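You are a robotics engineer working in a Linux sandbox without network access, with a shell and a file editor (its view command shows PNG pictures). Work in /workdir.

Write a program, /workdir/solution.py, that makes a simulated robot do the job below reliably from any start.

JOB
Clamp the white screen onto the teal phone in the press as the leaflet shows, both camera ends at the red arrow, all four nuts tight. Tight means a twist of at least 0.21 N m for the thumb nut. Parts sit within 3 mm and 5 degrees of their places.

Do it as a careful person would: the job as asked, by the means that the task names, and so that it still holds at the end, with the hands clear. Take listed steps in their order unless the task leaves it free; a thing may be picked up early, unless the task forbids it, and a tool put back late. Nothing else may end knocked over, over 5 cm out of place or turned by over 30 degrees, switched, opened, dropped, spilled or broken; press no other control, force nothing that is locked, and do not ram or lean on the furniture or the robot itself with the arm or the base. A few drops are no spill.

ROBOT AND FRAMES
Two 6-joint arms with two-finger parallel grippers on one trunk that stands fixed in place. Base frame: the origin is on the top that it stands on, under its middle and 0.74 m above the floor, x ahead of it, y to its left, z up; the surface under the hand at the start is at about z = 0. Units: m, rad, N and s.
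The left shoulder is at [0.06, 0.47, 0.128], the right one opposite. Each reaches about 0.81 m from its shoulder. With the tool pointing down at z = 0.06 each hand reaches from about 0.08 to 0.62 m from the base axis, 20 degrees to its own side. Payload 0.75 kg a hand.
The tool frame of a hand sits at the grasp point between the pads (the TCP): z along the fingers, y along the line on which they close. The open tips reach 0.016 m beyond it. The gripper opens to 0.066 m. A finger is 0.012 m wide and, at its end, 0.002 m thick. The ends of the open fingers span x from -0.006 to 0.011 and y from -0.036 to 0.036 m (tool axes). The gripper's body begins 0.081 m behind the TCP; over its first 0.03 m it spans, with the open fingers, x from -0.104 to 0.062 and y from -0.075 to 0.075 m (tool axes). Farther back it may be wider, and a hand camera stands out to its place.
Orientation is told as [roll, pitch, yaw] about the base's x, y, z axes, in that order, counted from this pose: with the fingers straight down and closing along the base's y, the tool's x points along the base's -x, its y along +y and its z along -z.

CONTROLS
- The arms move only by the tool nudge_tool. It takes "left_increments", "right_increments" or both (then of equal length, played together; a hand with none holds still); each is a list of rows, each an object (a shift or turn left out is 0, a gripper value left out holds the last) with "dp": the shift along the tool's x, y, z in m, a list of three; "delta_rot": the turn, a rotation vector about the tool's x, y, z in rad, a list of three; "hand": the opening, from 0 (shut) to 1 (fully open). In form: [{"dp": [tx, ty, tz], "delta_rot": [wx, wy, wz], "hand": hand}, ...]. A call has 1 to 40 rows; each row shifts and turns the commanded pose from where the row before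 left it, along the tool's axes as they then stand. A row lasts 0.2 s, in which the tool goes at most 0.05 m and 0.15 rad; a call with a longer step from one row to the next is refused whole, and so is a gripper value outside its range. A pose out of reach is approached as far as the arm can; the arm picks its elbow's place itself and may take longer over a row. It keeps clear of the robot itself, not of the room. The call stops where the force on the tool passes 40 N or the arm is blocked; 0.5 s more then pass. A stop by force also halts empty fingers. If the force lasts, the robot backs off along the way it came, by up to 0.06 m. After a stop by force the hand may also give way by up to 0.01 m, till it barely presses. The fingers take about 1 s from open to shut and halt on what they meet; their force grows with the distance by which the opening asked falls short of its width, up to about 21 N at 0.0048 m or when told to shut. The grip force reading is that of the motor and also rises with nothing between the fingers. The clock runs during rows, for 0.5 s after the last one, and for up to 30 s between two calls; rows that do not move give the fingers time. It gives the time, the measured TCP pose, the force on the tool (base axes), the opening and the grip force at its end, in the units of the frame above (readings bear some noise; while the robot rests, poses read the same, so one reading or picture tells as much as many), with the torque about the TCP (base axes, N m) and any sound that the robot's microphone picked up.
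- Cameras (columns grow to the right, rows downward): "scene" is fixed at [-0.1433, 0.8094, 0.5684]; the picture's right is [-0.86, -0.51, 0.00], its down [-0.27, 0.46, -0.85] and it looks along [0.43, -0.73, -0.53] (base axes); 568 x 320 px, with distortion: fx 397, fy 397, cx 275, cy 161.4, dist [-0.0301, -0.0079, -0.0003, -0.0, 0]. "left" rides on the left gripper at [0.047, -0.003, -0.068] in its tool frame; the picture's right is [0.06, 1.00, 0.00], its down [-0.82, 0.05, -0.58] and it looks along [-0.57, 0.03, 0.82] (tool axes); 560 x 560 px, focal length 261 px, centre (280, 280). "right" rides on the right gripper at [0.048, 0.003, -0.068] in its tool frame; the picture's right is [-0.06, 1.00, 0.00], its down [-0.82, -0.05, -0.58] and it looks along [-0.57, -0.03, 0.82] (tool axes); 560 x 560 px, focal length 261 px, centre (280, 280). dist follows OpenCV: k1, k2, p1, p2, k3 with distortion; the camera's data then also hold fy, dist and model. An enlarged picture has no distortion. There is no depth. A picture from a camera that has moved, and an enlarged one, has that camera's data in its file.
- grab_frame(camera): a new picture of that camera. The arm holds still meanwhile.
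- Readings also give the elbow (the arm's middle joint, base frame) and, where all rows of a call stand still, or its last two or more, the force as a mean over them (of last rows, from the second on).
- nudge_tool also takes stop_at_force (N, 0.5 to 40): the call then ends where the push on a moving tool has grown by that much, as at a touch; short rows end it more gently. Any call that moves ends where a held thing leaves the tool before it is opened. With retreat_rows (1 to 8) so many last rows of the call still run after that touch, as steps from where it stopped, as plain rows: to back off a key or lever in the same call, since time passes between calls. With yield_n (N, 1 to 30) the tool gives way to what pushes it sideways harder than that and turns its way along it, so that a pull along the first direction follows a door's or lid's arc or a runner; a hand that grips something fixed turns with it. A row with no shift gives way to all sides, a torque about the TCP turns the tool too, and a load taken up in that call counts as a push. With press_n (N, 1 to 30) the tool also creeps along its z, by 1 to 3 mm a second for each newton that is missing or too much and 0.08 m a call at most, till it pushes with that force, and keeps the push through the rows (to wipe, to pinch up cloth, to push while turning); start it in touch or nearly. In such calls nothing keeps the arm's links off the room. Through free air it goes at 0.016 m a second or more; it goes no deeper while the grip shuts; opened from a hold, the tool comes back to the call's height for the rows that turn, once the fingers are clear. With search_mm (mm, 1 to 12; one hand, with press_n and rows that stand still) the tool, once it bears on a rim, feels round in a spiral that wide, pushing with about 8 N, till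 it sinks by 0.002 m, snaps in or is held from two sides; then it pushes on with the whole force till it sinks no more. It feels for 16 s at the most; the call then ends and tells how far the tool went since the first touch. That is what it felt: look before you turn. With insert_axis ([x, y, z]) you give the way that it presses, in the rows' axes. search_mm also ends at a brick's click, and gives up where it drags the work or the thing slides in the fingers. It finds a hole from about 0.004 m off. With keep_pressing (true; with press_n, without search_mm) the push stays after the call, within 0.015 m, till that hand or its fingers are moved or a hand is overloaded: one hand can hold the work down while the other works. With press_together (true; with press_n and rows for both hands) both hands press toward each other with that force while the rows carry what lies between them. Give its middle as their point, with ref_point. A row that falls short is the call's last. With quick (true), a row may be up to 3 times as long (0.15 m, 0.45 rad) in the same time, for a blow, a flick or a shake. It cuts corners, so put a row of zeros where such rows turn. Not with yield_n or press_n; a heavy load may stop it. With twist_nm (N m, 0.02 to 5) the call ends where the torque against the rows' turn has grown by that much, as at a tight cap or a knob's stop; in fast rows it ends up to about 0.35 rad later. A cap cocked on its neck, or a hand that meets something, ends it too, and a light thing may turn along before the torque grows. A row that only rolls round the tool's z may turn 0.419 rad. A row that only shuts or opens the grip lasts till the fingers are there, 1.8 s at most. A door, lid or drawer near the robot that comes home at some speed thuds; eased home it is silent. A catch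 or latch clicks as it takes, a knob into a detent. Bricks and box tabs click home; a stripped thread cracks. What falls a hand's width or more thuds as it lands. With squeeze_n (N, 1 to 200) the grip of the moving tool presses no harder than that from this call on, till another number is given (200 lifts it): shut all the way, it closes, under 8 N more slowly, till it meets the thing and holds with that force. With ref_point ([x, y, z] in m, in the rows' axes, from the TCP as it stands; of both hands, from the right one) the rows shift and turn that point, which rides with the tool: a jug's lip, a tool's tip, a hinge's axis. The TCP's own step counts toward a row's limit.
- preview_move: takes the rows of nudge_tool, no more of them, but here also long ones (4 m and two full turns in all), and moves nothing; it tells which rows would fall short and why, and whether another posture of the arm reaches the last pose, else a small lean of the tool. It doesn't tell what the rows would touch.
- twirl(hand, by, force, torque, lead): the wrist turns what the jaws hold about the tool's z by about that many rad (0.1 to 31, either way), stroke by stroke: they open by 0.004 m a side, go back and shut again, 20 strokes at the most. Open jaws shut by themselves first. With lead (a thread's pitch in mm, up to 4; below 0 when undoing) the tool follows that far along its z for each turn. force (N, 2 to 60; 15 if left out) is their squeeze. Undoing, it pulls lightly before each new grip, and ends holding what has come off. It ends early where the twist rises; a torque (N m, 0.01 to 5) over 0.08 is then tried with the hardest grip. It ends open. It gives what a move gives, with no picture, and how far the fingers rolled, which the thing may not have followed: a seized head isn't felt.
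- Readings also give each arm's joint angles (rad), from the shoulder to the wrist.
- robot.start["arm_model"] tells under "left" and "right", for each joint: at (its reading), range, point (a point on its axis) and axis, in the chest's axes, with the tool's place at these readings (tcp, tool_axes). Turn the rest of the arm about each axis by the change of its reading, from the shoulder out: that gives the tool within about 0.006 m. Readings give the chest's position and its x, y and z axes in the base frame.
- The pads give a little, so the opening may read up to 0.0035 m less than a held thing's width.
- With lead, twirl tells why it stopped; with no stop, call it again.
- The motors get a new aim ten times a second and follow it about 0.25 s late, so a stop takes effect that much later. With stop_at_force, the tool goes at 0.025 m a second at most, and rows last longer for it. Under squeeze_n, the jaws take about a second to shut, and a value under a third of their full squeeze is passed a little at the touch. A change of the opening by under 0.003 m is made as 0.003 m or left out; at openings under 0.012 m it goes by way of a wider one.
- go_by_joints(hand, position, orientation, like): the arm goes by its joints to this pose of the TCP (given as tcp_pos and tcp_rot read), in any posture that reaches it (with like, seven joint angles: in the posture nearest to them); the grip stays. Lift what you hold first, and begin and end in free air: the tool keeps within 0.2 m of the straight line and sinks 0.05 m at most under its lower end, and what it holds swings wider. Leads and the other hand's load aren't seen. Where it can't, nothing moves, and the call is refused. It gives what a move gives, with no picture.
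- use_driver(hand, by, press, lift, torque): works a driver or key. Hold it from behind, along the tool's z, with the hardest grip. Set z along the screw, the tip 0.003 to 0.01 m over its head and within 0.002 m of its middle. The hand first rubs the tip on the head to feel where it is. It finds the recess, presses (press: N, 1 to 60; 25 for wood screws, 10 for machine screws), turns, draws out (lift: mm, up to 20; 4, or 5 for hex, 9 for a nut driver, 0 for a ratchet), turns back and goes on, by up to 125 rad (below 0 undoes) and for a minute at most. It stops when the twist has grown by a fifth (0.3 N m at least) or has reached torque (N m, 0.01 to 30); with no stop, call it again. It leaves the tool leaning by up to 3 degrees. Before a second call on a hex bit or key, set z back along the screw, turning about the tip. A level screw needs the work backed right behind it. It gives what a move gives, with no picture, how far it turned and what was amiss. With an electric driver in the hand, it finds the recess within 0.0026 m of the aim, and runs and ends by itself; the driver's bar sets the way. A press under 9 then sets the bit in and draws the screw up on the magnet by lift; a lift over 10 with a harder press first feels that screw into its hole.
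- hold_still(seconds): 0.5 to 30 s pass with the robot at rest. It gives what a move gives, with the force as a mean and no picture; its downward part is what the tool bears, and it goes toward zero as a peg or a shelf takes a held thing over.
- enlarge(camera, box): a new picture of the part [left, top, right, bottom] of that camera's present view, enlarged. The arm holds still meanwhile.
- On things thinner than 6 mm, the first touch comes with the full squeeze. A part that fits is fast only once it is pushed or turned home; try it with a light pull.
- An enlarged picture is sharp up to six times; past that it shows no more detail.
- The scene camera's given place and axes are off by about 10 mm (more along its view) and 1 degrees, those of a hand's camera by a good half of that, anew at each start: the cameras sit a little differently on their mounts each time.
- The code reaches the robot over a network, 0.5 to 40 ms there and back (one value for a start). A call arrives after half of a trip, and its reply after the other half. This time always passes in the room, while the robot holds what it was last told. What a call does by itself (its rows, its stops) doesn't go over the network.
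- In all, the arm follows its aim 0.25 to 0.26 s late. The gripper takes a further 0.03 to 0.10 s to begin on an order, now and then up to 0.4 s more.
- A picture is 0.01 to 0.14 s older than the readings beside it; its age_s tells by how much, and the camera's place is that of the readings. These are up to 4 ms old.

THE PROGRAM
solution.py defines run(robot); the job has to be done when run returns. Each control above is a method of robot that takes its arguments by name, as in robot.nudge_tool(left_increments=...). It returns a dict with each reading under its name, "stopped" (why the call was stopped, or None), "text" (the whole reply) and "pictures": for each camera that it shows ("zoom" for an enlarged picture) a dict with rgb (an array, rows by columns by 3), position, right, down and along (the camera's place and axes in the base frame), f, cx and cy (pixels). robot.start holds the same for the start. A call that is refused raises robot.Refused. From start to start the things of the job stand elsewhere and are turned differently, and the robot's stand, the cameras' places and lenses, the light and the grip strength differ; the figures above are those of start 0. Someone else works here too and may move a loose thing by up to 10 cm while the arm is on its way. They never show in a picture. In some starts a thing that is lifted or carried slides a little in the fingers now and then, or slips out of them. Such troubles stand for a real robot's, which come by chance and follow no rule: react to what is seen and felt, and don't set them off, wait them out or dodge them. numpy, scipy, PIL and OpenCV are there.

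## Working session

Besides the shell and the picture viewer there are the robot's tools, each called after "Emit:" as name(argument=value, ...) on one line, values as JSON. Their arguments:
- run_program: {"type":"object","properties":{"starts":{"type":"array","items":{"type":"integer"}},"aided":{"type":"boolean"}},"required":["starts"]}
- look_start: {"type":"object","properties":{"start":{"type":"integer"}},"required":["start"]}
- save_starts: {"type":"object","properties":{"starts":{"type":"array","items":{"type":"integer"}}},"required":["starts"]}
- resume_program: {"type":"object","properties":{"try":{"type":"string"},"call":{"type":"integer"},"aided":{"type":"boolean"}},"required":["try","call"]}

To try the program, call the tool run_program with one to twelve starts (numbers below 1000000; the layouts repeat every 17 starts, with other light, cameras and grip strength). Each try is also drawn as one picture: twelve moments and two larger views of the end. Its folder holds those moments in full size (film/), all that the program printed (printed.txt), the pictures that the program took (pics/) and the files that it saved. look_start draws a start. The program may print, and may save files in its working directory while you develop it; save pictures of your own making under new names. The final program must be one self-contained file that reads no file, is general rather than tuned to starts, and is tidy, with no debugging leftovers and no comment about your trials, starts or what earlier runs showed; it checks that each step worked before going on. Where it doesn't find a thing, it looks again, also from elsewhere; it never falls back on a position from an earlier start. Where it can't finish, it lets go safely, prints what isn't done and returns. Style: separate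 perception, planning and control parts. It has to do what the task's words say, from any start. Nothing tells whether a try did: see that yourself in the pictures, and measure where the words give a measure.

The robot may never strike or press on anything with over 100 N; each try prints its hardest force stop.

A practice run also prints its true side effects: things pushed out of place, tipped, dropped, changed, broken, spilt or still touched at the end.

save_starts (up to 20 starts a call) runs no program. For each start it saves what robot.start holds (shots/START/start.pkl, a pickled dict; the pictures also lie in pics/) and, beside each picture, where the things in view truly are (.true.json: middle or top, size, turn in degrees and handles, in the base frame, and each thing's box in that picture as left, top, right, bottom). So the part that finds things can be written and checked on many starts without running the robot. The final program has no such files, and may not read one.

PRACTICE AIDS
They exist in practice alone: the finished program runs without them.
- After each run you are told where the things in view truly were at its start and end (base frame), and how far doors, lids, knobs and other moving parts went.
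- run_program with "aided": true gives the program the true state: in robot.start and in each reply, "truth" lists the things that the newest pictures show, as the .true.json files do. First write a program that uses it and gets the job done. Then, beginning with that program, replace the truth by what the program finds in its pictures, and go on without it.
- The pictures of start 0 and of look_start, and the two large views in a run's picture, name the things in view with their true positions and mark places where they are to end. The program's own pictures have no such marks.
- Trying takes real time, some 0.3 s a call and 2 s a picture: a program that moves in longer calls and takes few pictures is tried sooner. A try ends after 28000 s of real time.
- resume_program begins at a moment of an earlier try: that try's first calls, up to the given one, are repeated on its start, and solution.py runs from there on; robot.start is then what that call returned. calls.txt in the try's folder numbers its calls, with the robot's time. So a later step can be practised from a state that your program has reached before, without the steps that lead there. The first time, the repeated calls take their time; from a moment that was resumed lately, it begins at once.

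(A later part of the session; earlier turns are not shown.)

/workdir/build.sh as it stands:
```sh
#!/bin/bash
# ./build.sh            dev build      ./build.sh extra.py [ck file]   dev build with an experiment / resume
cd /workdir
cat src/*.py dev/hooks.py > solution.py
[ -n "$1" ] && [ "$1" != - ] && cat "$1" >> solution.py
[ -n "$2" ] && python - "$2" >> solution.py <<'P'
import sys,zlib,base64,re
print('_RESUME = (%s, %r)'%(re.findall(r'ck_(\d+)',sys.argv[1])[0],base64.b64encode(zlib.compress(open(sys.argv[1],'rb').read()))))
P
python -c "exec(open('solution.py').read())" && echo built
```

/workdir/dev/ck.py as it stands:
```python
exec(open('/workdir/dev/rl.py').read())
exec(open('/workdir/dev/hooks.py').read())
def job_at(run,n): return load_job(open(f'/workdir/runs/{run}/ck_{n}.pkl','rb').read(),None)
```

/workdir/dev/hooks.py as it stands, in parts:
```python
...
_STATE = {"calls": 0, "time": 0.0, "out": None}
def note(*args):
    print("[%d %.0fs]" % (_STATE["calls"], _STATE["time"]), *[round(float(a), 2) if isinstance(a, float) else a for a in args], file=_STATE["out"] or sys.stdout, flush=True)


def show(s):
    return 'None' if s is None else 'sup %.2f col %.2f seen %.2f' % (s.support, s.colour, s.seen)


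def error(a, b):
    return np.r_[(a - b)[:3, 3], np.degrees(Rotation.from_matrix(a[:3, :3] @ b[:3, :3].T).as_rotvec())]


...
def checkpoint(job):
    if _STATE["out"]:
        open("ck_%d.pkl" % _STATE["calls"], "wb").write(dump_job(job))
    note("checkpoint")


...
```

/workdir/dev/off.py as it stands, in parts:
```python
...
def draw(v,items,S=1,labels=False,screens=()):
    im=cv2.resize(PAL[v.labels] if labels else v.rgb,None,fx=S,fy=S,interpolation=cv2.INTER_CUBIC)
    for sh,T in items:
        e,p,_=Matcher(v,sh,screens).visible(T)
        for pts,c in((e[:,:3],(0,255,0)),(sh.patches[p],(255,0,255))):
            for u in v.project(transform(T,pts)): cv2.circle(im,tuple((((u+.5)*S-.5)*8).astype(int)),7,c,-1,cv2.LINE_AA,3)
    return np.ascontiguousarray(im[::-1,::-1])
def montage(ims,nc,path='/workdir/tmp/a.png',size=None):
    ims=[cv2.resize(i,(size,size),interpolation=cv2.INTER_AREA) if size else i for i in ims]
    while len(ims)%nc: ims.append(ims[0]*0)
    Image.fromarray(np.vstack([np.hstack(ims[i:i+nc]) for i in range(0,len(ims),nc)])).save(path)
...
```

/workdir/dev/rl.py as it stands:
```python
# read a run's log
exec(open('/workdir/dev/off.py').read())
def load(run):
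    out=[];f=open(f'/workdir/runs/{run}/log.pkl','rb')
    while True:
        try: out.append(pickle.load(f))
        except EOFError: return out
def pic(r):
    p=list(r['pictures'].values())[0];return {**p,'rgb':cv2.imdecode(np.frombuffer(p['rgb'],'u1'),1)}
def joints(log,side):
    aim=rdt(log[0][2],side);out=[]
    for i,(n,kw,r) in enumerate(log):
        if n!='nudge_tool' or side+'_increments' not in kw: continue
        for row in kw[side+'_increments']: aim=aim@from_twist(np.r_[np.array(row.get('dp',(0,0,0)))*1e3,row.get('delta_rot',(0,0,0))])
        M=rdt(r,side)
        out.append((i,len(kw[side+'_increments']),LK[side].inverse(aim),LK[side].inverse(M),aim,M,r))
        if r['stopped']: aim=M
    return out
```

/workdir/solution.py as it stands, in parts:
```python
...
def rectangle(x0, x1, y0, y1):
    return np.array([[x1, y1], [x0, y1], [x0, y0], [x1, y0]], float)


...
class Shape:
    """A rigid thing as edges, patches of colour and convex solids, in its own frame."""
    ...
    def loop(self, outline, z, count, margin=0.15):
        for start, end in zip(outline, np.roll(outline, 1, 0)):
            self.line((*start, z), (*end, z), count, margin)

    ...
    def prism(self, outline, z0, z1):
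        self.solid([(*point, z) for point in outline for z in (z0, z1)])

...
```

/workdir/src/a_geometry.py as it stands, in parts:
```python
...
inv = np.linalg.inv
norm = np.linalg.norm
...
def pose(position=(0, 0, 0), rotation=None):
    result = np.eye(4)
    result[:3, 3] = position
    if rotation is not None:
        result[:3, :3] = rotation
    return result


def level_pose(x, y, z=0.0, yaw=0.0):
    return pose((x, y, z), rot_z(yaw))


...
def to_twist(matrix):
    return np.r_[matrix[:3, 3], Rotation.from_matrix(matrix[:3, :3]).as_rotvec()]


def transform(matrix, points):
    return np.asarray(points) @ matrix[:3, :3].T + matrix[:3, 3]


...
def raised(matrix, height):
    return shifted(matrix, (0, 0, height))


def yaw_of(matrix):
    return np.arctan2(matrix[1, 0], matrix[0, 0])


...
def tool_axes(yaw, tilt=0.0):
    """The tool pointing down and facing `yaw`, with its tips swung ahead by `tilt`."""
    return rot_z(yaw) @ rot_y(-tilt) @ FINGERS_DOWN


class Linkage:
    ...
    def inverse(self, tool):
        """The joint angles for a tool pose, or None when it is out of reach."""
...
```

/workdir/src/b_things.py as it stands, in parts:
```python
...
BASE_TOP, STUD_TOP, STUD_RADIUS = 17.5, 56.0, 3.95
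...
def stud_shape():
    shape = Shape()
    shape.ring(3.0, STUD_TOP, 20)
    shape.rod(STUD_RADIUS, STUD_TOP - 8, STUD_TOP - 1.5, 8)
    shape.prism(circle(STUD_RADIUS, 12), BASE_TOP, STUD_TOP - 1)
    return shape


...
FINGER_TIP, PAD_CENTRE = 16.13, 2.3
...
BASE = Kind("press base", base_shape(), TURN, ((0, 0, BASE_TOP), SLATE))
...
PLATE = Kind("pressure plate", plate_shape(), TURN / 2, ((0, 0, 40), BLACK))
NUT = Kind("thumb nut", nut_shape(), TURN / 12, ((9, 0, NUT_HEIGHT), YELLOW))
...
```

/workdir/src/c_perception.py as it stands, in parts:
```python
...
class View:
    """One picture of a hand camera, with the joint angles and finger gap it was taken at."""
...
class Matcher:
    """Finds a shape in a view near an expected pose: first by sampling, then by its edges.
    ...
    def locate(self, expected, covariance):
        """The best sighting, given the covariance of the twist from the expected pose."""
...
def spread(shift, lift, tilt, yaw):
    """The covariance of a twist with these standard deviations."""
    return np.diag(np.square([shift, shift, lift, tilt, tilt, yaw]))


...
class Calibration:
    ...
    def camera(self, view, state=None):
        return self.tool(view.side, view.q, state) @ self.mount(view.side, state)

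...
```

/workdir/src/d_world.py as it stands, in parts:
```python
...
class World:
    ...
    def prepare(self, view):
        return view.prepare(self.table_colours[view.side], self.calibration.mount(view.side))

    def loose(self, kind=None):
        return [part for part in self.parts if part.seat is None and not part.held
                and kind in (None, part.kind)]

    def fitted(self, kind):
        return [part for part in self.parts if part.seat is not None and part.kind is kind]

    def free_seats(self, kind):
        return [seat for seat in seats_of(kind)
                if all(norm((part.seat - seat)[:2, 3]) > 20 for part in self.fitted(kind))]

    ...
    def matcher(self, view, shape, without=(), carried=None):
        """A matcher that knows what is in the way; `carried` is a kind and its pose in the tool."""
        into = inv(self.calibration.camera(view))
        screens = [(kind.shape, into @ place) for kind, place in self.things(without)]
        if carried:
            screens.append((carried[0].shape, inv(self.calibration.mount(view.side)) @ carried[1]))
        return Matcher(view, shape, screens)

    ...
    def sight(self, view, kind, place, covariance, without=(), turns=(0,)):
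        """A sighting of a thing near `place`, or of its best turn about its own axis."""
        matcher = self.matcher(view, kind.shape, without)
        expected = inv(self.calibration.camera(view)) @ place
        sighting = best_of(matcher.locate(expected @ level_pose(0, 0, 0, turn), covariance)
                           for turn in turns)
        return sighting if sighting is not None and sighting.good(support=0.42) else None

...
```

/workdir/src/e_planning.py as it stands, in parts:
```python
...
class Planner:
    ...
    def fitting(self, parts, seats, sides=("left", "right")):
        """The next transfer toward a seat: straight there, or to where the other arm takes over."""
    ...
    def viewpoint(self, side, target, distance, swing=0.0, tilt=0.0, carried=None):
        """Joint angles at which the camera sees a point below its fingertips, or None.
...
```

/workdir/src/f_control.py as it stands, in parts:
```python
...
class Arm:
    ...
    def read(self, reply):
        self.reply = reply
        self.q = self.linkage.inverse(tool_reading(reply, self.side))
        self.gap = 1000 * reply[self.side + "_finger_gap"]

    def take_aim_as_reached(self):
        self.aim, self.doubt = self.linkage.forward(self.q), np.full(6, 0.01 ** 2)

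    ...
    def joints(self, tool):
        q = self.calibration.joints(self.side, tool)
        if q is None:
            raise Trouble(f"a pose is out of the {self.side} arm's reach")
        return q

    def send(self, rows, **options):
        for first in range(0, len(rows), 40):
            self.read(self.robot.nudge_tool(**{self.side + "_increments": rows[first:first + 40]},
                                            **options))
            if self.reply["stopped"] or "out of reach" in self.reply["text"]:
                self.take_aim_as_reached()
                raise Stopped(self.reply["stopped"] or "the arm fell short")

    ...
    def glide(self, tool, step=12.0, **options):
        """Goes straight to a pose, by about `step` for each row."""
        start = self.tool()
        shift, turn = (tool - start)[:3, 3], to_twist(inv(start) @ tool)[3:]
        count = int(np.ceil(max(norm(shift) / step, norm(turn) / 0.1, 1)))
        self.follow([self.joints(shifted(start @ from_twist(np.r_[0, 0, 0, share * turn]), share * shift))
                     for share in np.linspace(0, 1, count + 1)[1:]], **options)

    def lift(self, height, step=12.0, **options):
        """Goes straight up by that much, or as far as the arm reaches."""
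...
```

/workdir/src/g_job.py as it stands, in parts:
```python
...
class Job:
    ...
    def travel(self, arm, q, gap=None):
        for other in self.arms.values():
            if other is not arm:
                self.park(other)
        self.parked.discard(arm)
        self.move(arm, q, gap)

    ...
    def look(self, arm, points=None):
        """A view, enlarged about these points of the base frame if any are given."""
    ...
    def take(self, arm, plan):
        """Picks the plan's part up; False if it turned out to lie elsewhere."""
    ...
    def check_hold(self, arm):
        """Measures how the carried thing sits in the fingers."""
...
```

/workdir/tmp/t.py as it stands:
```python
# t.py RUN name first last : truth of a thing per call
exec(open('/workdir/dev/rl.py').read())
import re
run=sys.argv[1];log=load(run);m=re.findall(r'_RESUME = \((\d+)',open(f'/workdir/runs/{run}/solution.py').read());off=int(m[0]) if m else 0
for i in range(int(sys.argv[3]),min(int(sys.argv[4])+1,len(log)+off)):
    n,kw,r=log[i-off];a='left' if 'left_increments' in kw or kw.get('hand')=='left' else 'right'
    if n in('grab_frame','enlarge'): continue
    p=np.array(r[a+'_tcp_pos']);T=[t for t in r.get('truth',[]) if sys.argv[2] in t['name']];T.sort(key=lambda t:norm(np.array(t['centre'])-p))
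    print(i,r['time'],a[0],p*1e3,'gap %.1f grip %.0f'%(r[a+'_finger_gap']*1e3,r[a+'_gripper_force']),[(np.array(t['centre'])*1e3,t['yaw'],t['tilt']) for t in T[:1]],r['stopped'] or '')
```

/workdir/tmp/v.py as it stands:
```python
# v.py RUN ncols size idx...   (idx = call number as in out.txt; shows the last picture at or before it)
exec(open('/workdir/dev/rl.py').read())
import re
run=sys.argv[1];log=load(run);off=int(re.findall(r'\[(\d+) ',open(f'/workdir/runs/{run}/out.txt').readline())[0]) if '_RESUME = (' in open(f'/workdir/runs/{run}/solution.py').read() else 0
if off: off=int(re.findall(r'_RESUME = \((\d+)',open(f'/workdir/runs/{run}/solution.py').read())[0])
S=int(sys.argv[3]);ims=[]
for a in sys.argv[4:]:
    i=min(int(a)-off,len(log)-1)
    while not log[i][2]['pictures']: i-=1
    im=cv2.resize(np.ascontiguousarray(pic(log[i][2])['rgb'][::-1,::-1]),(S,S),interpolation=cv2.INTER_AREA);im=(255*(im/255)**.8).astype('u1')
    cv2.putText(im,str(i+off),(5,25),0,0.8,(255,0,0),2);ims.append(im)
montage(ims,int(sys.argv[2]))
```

View /workdir/tmp/a.png

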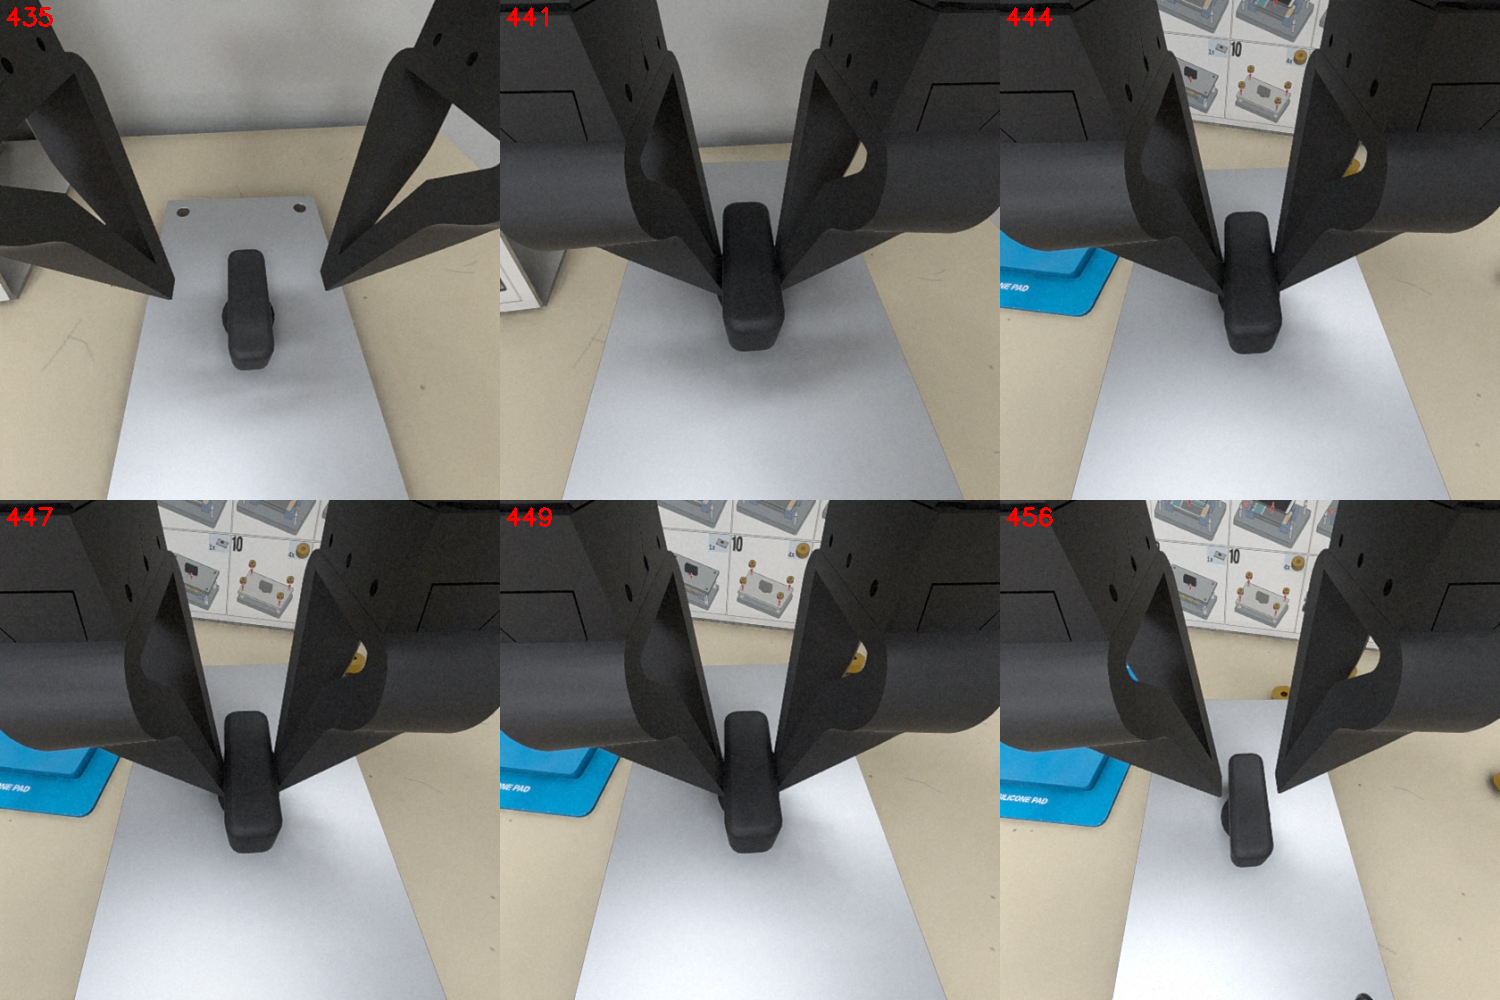

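```bash
cd /workdir; cat > dev/n1.py <<'P'


def truth(name, near=None):
    T = [t for t in _STATE.get("truth", []) if name in t["name"]]
    if near is not None:
        T.sort(key=lambda t: norm(np.array(t["centre"]) * 1e3 - near))
    return [(np.array(t["centre"]) * 1e3, t["yaw"], t["tilt"], t["foot_top_z"]) for t in T[:1]]


def _main(job):
    arm = job.arms["right"]
    world, cal = job.world, job.calibration
    press = cal.press()
    q = job.planner.viewpoint("right", transform(press, (0, 0, 45)), 200, 0.0, 0.0)
    job.travel(arm, q, 66)
    view = job.look(arm)
    part = world.fitted(PLATE)[0]
    s = world.sight(view, PLATE, press @ part.seat, spread(1.5, 3, .04, .02), [part])
    got = cal.camera(view) @ s.place
    note("plate", show(s), error(got, press @ part.seat), truth("plate"))
    spots = transform(got, [(0, 42, 10), (0, -42, 10)])
    spot = spots[spots[:, 2].argmax()]
    note(spots)
    tool = pose(spot + (0, 0, FINGER_TIP), tool_axes(yaw_of(press) + np.pi))
    job.travel(arm, arm.joints(raised(tool, 45)), 0)
    arm.glide(raised(tool, 3))
    for k in range(3):
        try:
            arm.send([{}] * 4, press_n=5 + 4 * k)
        except Stopped as e:
            note(e)
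        note(arm.reply["text"][:600].replace("\n", "|") if k == 0 else "", error(arm.tool(), tool), truth("plate"))
    arm.take_aim_as_reached()
    arm.lift(50)
    job.travel(arm, q, 66)
    view = job.look(arm)
    s = world.sight(view, PLATE, press @ part.seat, spread(1.5, 3, .04, .02), [part])
    got = cal.camera(view) @ s.place
    note("plate", show(s), error(got, press @ part.seat), truth("plate"))
    checkpoint(job)
    plan = job.planner.fitting(world.loose(NUT), world.free_seats(NUT)[:4], ("right",))
    note("PLAN", plan.cost, plan.goal[:3, 3])
    assert job.take(arm, plan)
    job.check_hold(arm)
    seat = plan.seat
    press = cal.press()
    job.travel(arm, arm.joints(raised(press @ seat @ inv(job.carried[1]), 50)))
    job.look(arm)
    arm.glide(raised(press @ seat @ inv(job.carried[1]), 7.5 + 14))
    job.check_hold(arm)
    stud = level_pose(*seat[:2, 3])
    view = job.look(arm, transform(press @ seat, NUT.outline))
    expected = inv(cal.camera(view)) @ press @ stud
    s = world.matcher(view, stud_shape(), [BASE], job.carried).locate(expected, spread(1.5, 1.0, 0.002, 0.001))
    note("stud", show(s), error(cal.camera(view) @ s.place @ pose((0, 0, 56)), press @ stud @ pose((0, 0, 56))))
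    top = transform(cal.camera(view) @ s.place, (0, 0, STUD_TOP))
    target = pose(top, (press @ seat)[:3, :3]) @ inv(job.carried[1])
    arm.glide(raised(target, 4), 4.0)
    note("above", error(arm.tool(), target), truth("nut", top))
    checkpoint(job)
    arm.glide(raised(target, -5), 3.0, touching=True)
    note("down", error(arm.tool(), target), truth("nut", top), arm.reply["right_wrist_force"], arm.q)
    job.look(arm)
    for k in range(8):
        r = job.robot.twirl(hand="right", by=6.28, force=15, lead=1.25, torque=0.26)
        arm.read(r)
        note(r["text"].replace("\n", "|") if k == 0 else [l for l in r["text"].split("\n") if not l.startswith(("left", "right", "chest"))])
        note("twirl", error(arm.tool(), target), truth("nut", top), r["right_wrist_force"], r["right_ft_torque"], arm.q, arm.gap)
    arm.take_aim_as_reached()
    job.look(arm)
P
./build.sh dev/n1.py runs/018_start5/ck_456.pkl
```

```text
built
```

Emit:
resume_program(try="018_start5", call=456, aided=true)

```text
start 5: the program ran to its end; ended at 627 s after 3 calls; force stops 0; side effects: none; picture: runs/019_start5/film.png
truly, at the start (base frame, m): press base middle [0.256, -0.012, 0.028], turned -165.0 degrees; silicone pad middle [0.285, 0.18, 0.013], turned -84.0 degrees; teal phone body middle [0.271, 0.329, 0.014], turned -84.0 degrees; screen bezel middle [0.373, 0.188, 0.012], turned -84.0 degrees; white touch screen middle [0.359, 0.338, 0.012], turned -84.0 degrees; yellow cushion middle [0.461, 0.197, 0.014], turned -84.0 degrees; corner block middle [0.243, -0.341, 0.012], turned 142.0 degrees; spacer sleeve middle [0.177, -0.265, 0.011], turned 175.0 degrees; corner block middle [0.113, -0.216, 0.012], turned 76.0 degrees; spacer sleeve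 middle [0.48, 0.07, 0.011], turned -4.0 degrees; corner block middle [0.273, -0.256, 0.012], turned 102.0 degrees; spacer sleeve middle [0.251, -0.168, 0.011], turned -73.0 degrees; corner block middle [0.448, -0.151, 0.012], turned -81.0 degrees; spacer sleeve middle [0.338, -0.463, 0.011], turned 159.0 degrees; pressure plate middle [0.512, -0.38, 0.02], turned -3.0 degrees; thumb nut middle [0.409, -0.024, 0.008], turned 145.0 degrees
truly, at the end (base frame, m): press base middle [0.256, -0.012, 0.028], turned -165.0 degrees; yellow cushion middle [0.256, -0.011, 0.036], turned 15.0 degrees; corner block middle [0.193, -0.002, 0.024], turned 105.0 degrees; corner block middle [0.306, 0.029, 0.024], turned 15.0 degrees; spacer sleeve middle [0.327, 0.055, 0.029], turned -80.0 degrees; corner block middle [0.319, -0.021, 0.024], turned -75.0 degrees; corner block middle [0.206, -0.052, 0.024], turned -165.0 degrees; spacer sleeve middle [0.161, 0.01, 0.029], turned -66.0 degrees; pressure plate middle [0.259, -0.011, 0.076], turned 14.0 degrees; thumb nut middle [0.409, -0.024, 0.008], turned 145.0 degrees; thumb nut middle [0.469, -0.093, 0.008], turned 49.0 degrees; thumb nut middle [0.346, -0.239, 0.008], turned 89.0 degrees; thumb nut middle [0.36, -0.331, 0.008], turned -80.0 degrees; phone parts rest middle [0.362, 0.263, 0.006], turned -84.0 degrees; press leaflet middle [0.631, -0.023, 0.133], turned -89.0 degrees
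AttributeError: 'NoneType' object has no attribute 'place'
```

```bash
cd /workdir; cat runs/019_start5/out.txt | tail -12; python tmp/t.py 019_start5 plate 456 460; tail -8 runs/019_start5/calls.txt; python tmp/v.py 019_start5 2 600 456 459
```

```text
[459 627s] Traceback (most recent call last):
  File "solution.py", line 1855, in run
    _main(job)
    ~~~~~^^^^^
  File "solution.py", line 1878, in _main
    got = cal.camera(view) @ s.place
                             ^^^^^^^
AttributeError: 'NoneType' object has no attribute 'place'

[459 627s] end; real 3 s, cpu 1 s
456 623.3 r [260.5 -10.8 114.2] gap 23.6 grip 0 [(array([259., -11.,  76.]), 14.0, 0)] 
457 626.3 r [263.2  -8.2 163.1] gap 66.0 grip 0 [(array([259., -11.,  76.]), 14.0, 0)] 
458 627.0 r [263.2  -8.1 163.6] gap 66.0 grip 0 [(array([259., -11.,  76.]), 14.0, 0)] 
452 619.0 s nudge_tool
453 621.2 s nudge_tool
454 622.5 s nudge_tool
455 623.3 s nudge_tool
456 623.3 s grab_frame
457 626.3 s nudge_tool
458 627.0 s nudge_tool
459 627.1 s grab_frame
```

View /workdir/tmp/a.png

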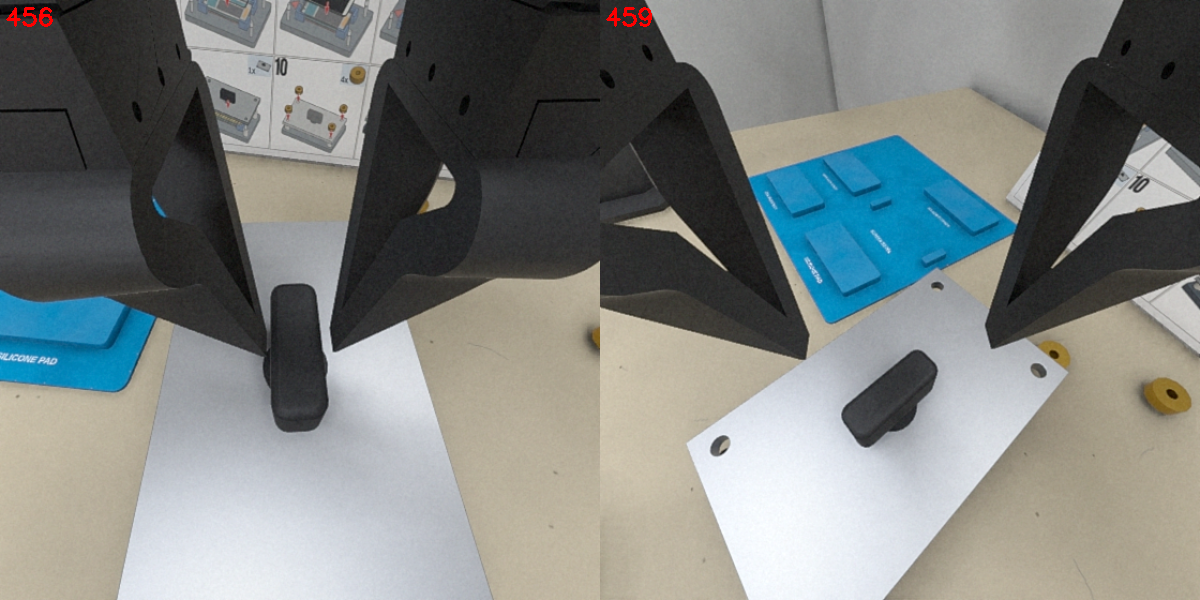

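```bash
cd /workdir; cat > tmp/p1.py <<'P'
exec(open('/workdir/dev/ck.py').read())
log=load('018_start5');job=job_at('018_start5',456);w=job.world;cal=job.calibration
# plate thickness from table views
for i in range(len(log)):
    n,kw,r=log[i]
    if n in('grab_frame','enlarge') and 429<=i+316<=436:
        a=kw['camera'];v=w.prepare(View(pic(r),a,LK[a].inverse(rdt(r,a)),r[a+'_finger_gap']*1e3))
        s=Matcher(v,PLATE.shape).locate(inv(cal.camera(v))@level_pose(512,-380,0,np.radians(-3)),spread(2,2,.01,.02))
        print(i+316,show(s),to_twist(cal.camera(v)@s.place))
log=load('019_start5');r=log[-1][2];a='right'
v=w.prepare(View(pic(r),a,LK[a].inverse(rdt(r,a)),r[a+'_finger_gap']*1e3))
s=Matcher(v,PLATE.shape).locate(inv(cal.camera(v))@level_pose(259,-11,56,np.radians(14)),spread(2,2,.01,.02))
print(show(s),to_twist(cal.camera(v)@s.place))
montage([draw(v,[(PLATE.shape,s.place)],2)],1)
P
python tmp/p1.py
```

```text
Traceback (most recent call last):
  File "/workdir/tmp/p1.py", line 7, in <module>
    a=kw['camera'];v=w.prepare(View(pic(r),a,LK[a].inverse(rdt(r,a)),r[a+'_finger_gap']*1e3))
                                                           ~~~^^^^^
  File "<string>", line 7, in rdt
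KeyError: 'right_tcp_pos'
```

View /workdir/tmp/a.png

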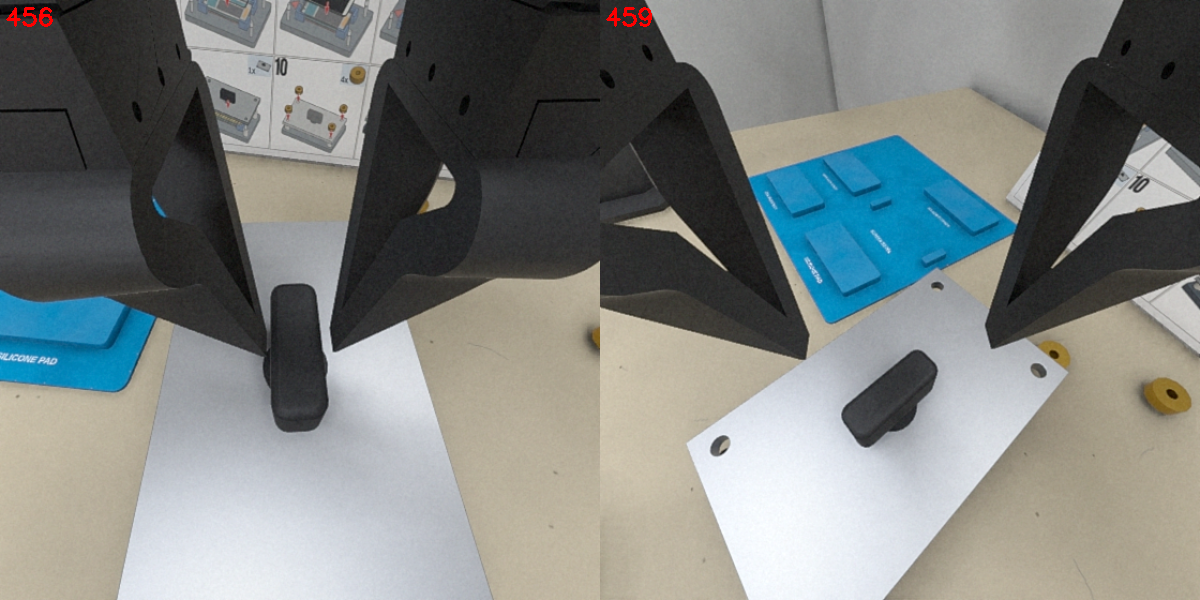

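```bash
cd /workdir; cat >> dev/ck.py <<'P'
import re
_logs={}
def offset(run):
    m=re.findall(r'_RESUME = \((\d+)',open(f'/workdir/runs/{run}/solution.py').read());return int(m[0]) if m else 0
def entry(run,call):
    if run not in _logs: _logs.clear();_logs[run]=load(run),offset(run)
    log,off=_logs[run];return log[min(call-off,len(log)-1)]
def view_at(run,call,world=None):
    while entry(run,call)[0] not in('grab_frame','enlarge'): call-=1
    n,kw,r=entry(run,call);a=kw['camera'];k=call
    while a+'_tcp_pos' not in entry(run,k)[2]: k-=1
    p=entry(run,k)[2];v=View(pic(r),a,LK[a].inverse(rdt(p,a)),p[a+'_finger_gap']*1e3)
    return world.prepare(v) if world else v
def job_before(run,call):
    ns=sorted(int(re.findall(r'ck_(\d+)',f)[0]) for f in glob.glob(f'/workdir/runs/{run}/ck_*.pkl'))
    return job_at(run,max([n for n in ns if n<=call] or ns[:1]))
P
cat > tmp/p1.py <<'P'
exec(open('/workdir/dev/ck.py').read())
job=job_at('018_start5',456);w=job.world;cal=job.calibration
for c in (432,435):
    v=view_at('018_start5',c,w)
    s=Matcher(v,PLATE.shape).locate(inv(cal.camera(v))@level_pose(512,-380,0,np.radians(-3)),spread(2,2,.01,.02))
    print(c,show(s),to_twist(cal.camera(v)@s.place))
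v=view_at('019_start5',459,w)
s=Matcher(v,PLATE.shape).locate(inv(cal.camera(v))@level_pose(259,-11,56,np.radians(14)),spread(2,2,.01,.02))
print(show(s),to_twist(cal.camera(v)@s.place))
h=Shape();h.loop(rectangle(-27,27,-10,10),40,12);h.loop(rectangle(-27,27,-10,10),20,12);h.prism(rectangle(-1,1,-1,1),0,1)
montage([draw(v,[(PLATE.shape,s.place),(h,s.place)],2)],1)
P
python tmp/p1.py
```

```text
432 sup 1.00 col 1.00 seen 0.70 [ 512.42 -379.38   -2.08    0.     -0.     -0.05]
435 sup 0.98 col 1.00 seen 0.56 [ 512.45 -379.34   -2.03    0.      0.     -0.05]
sup 0.91 col 1.00 seen 0.79 [258.71 -10.19  55.31   0.    -0.01   0.25]
```

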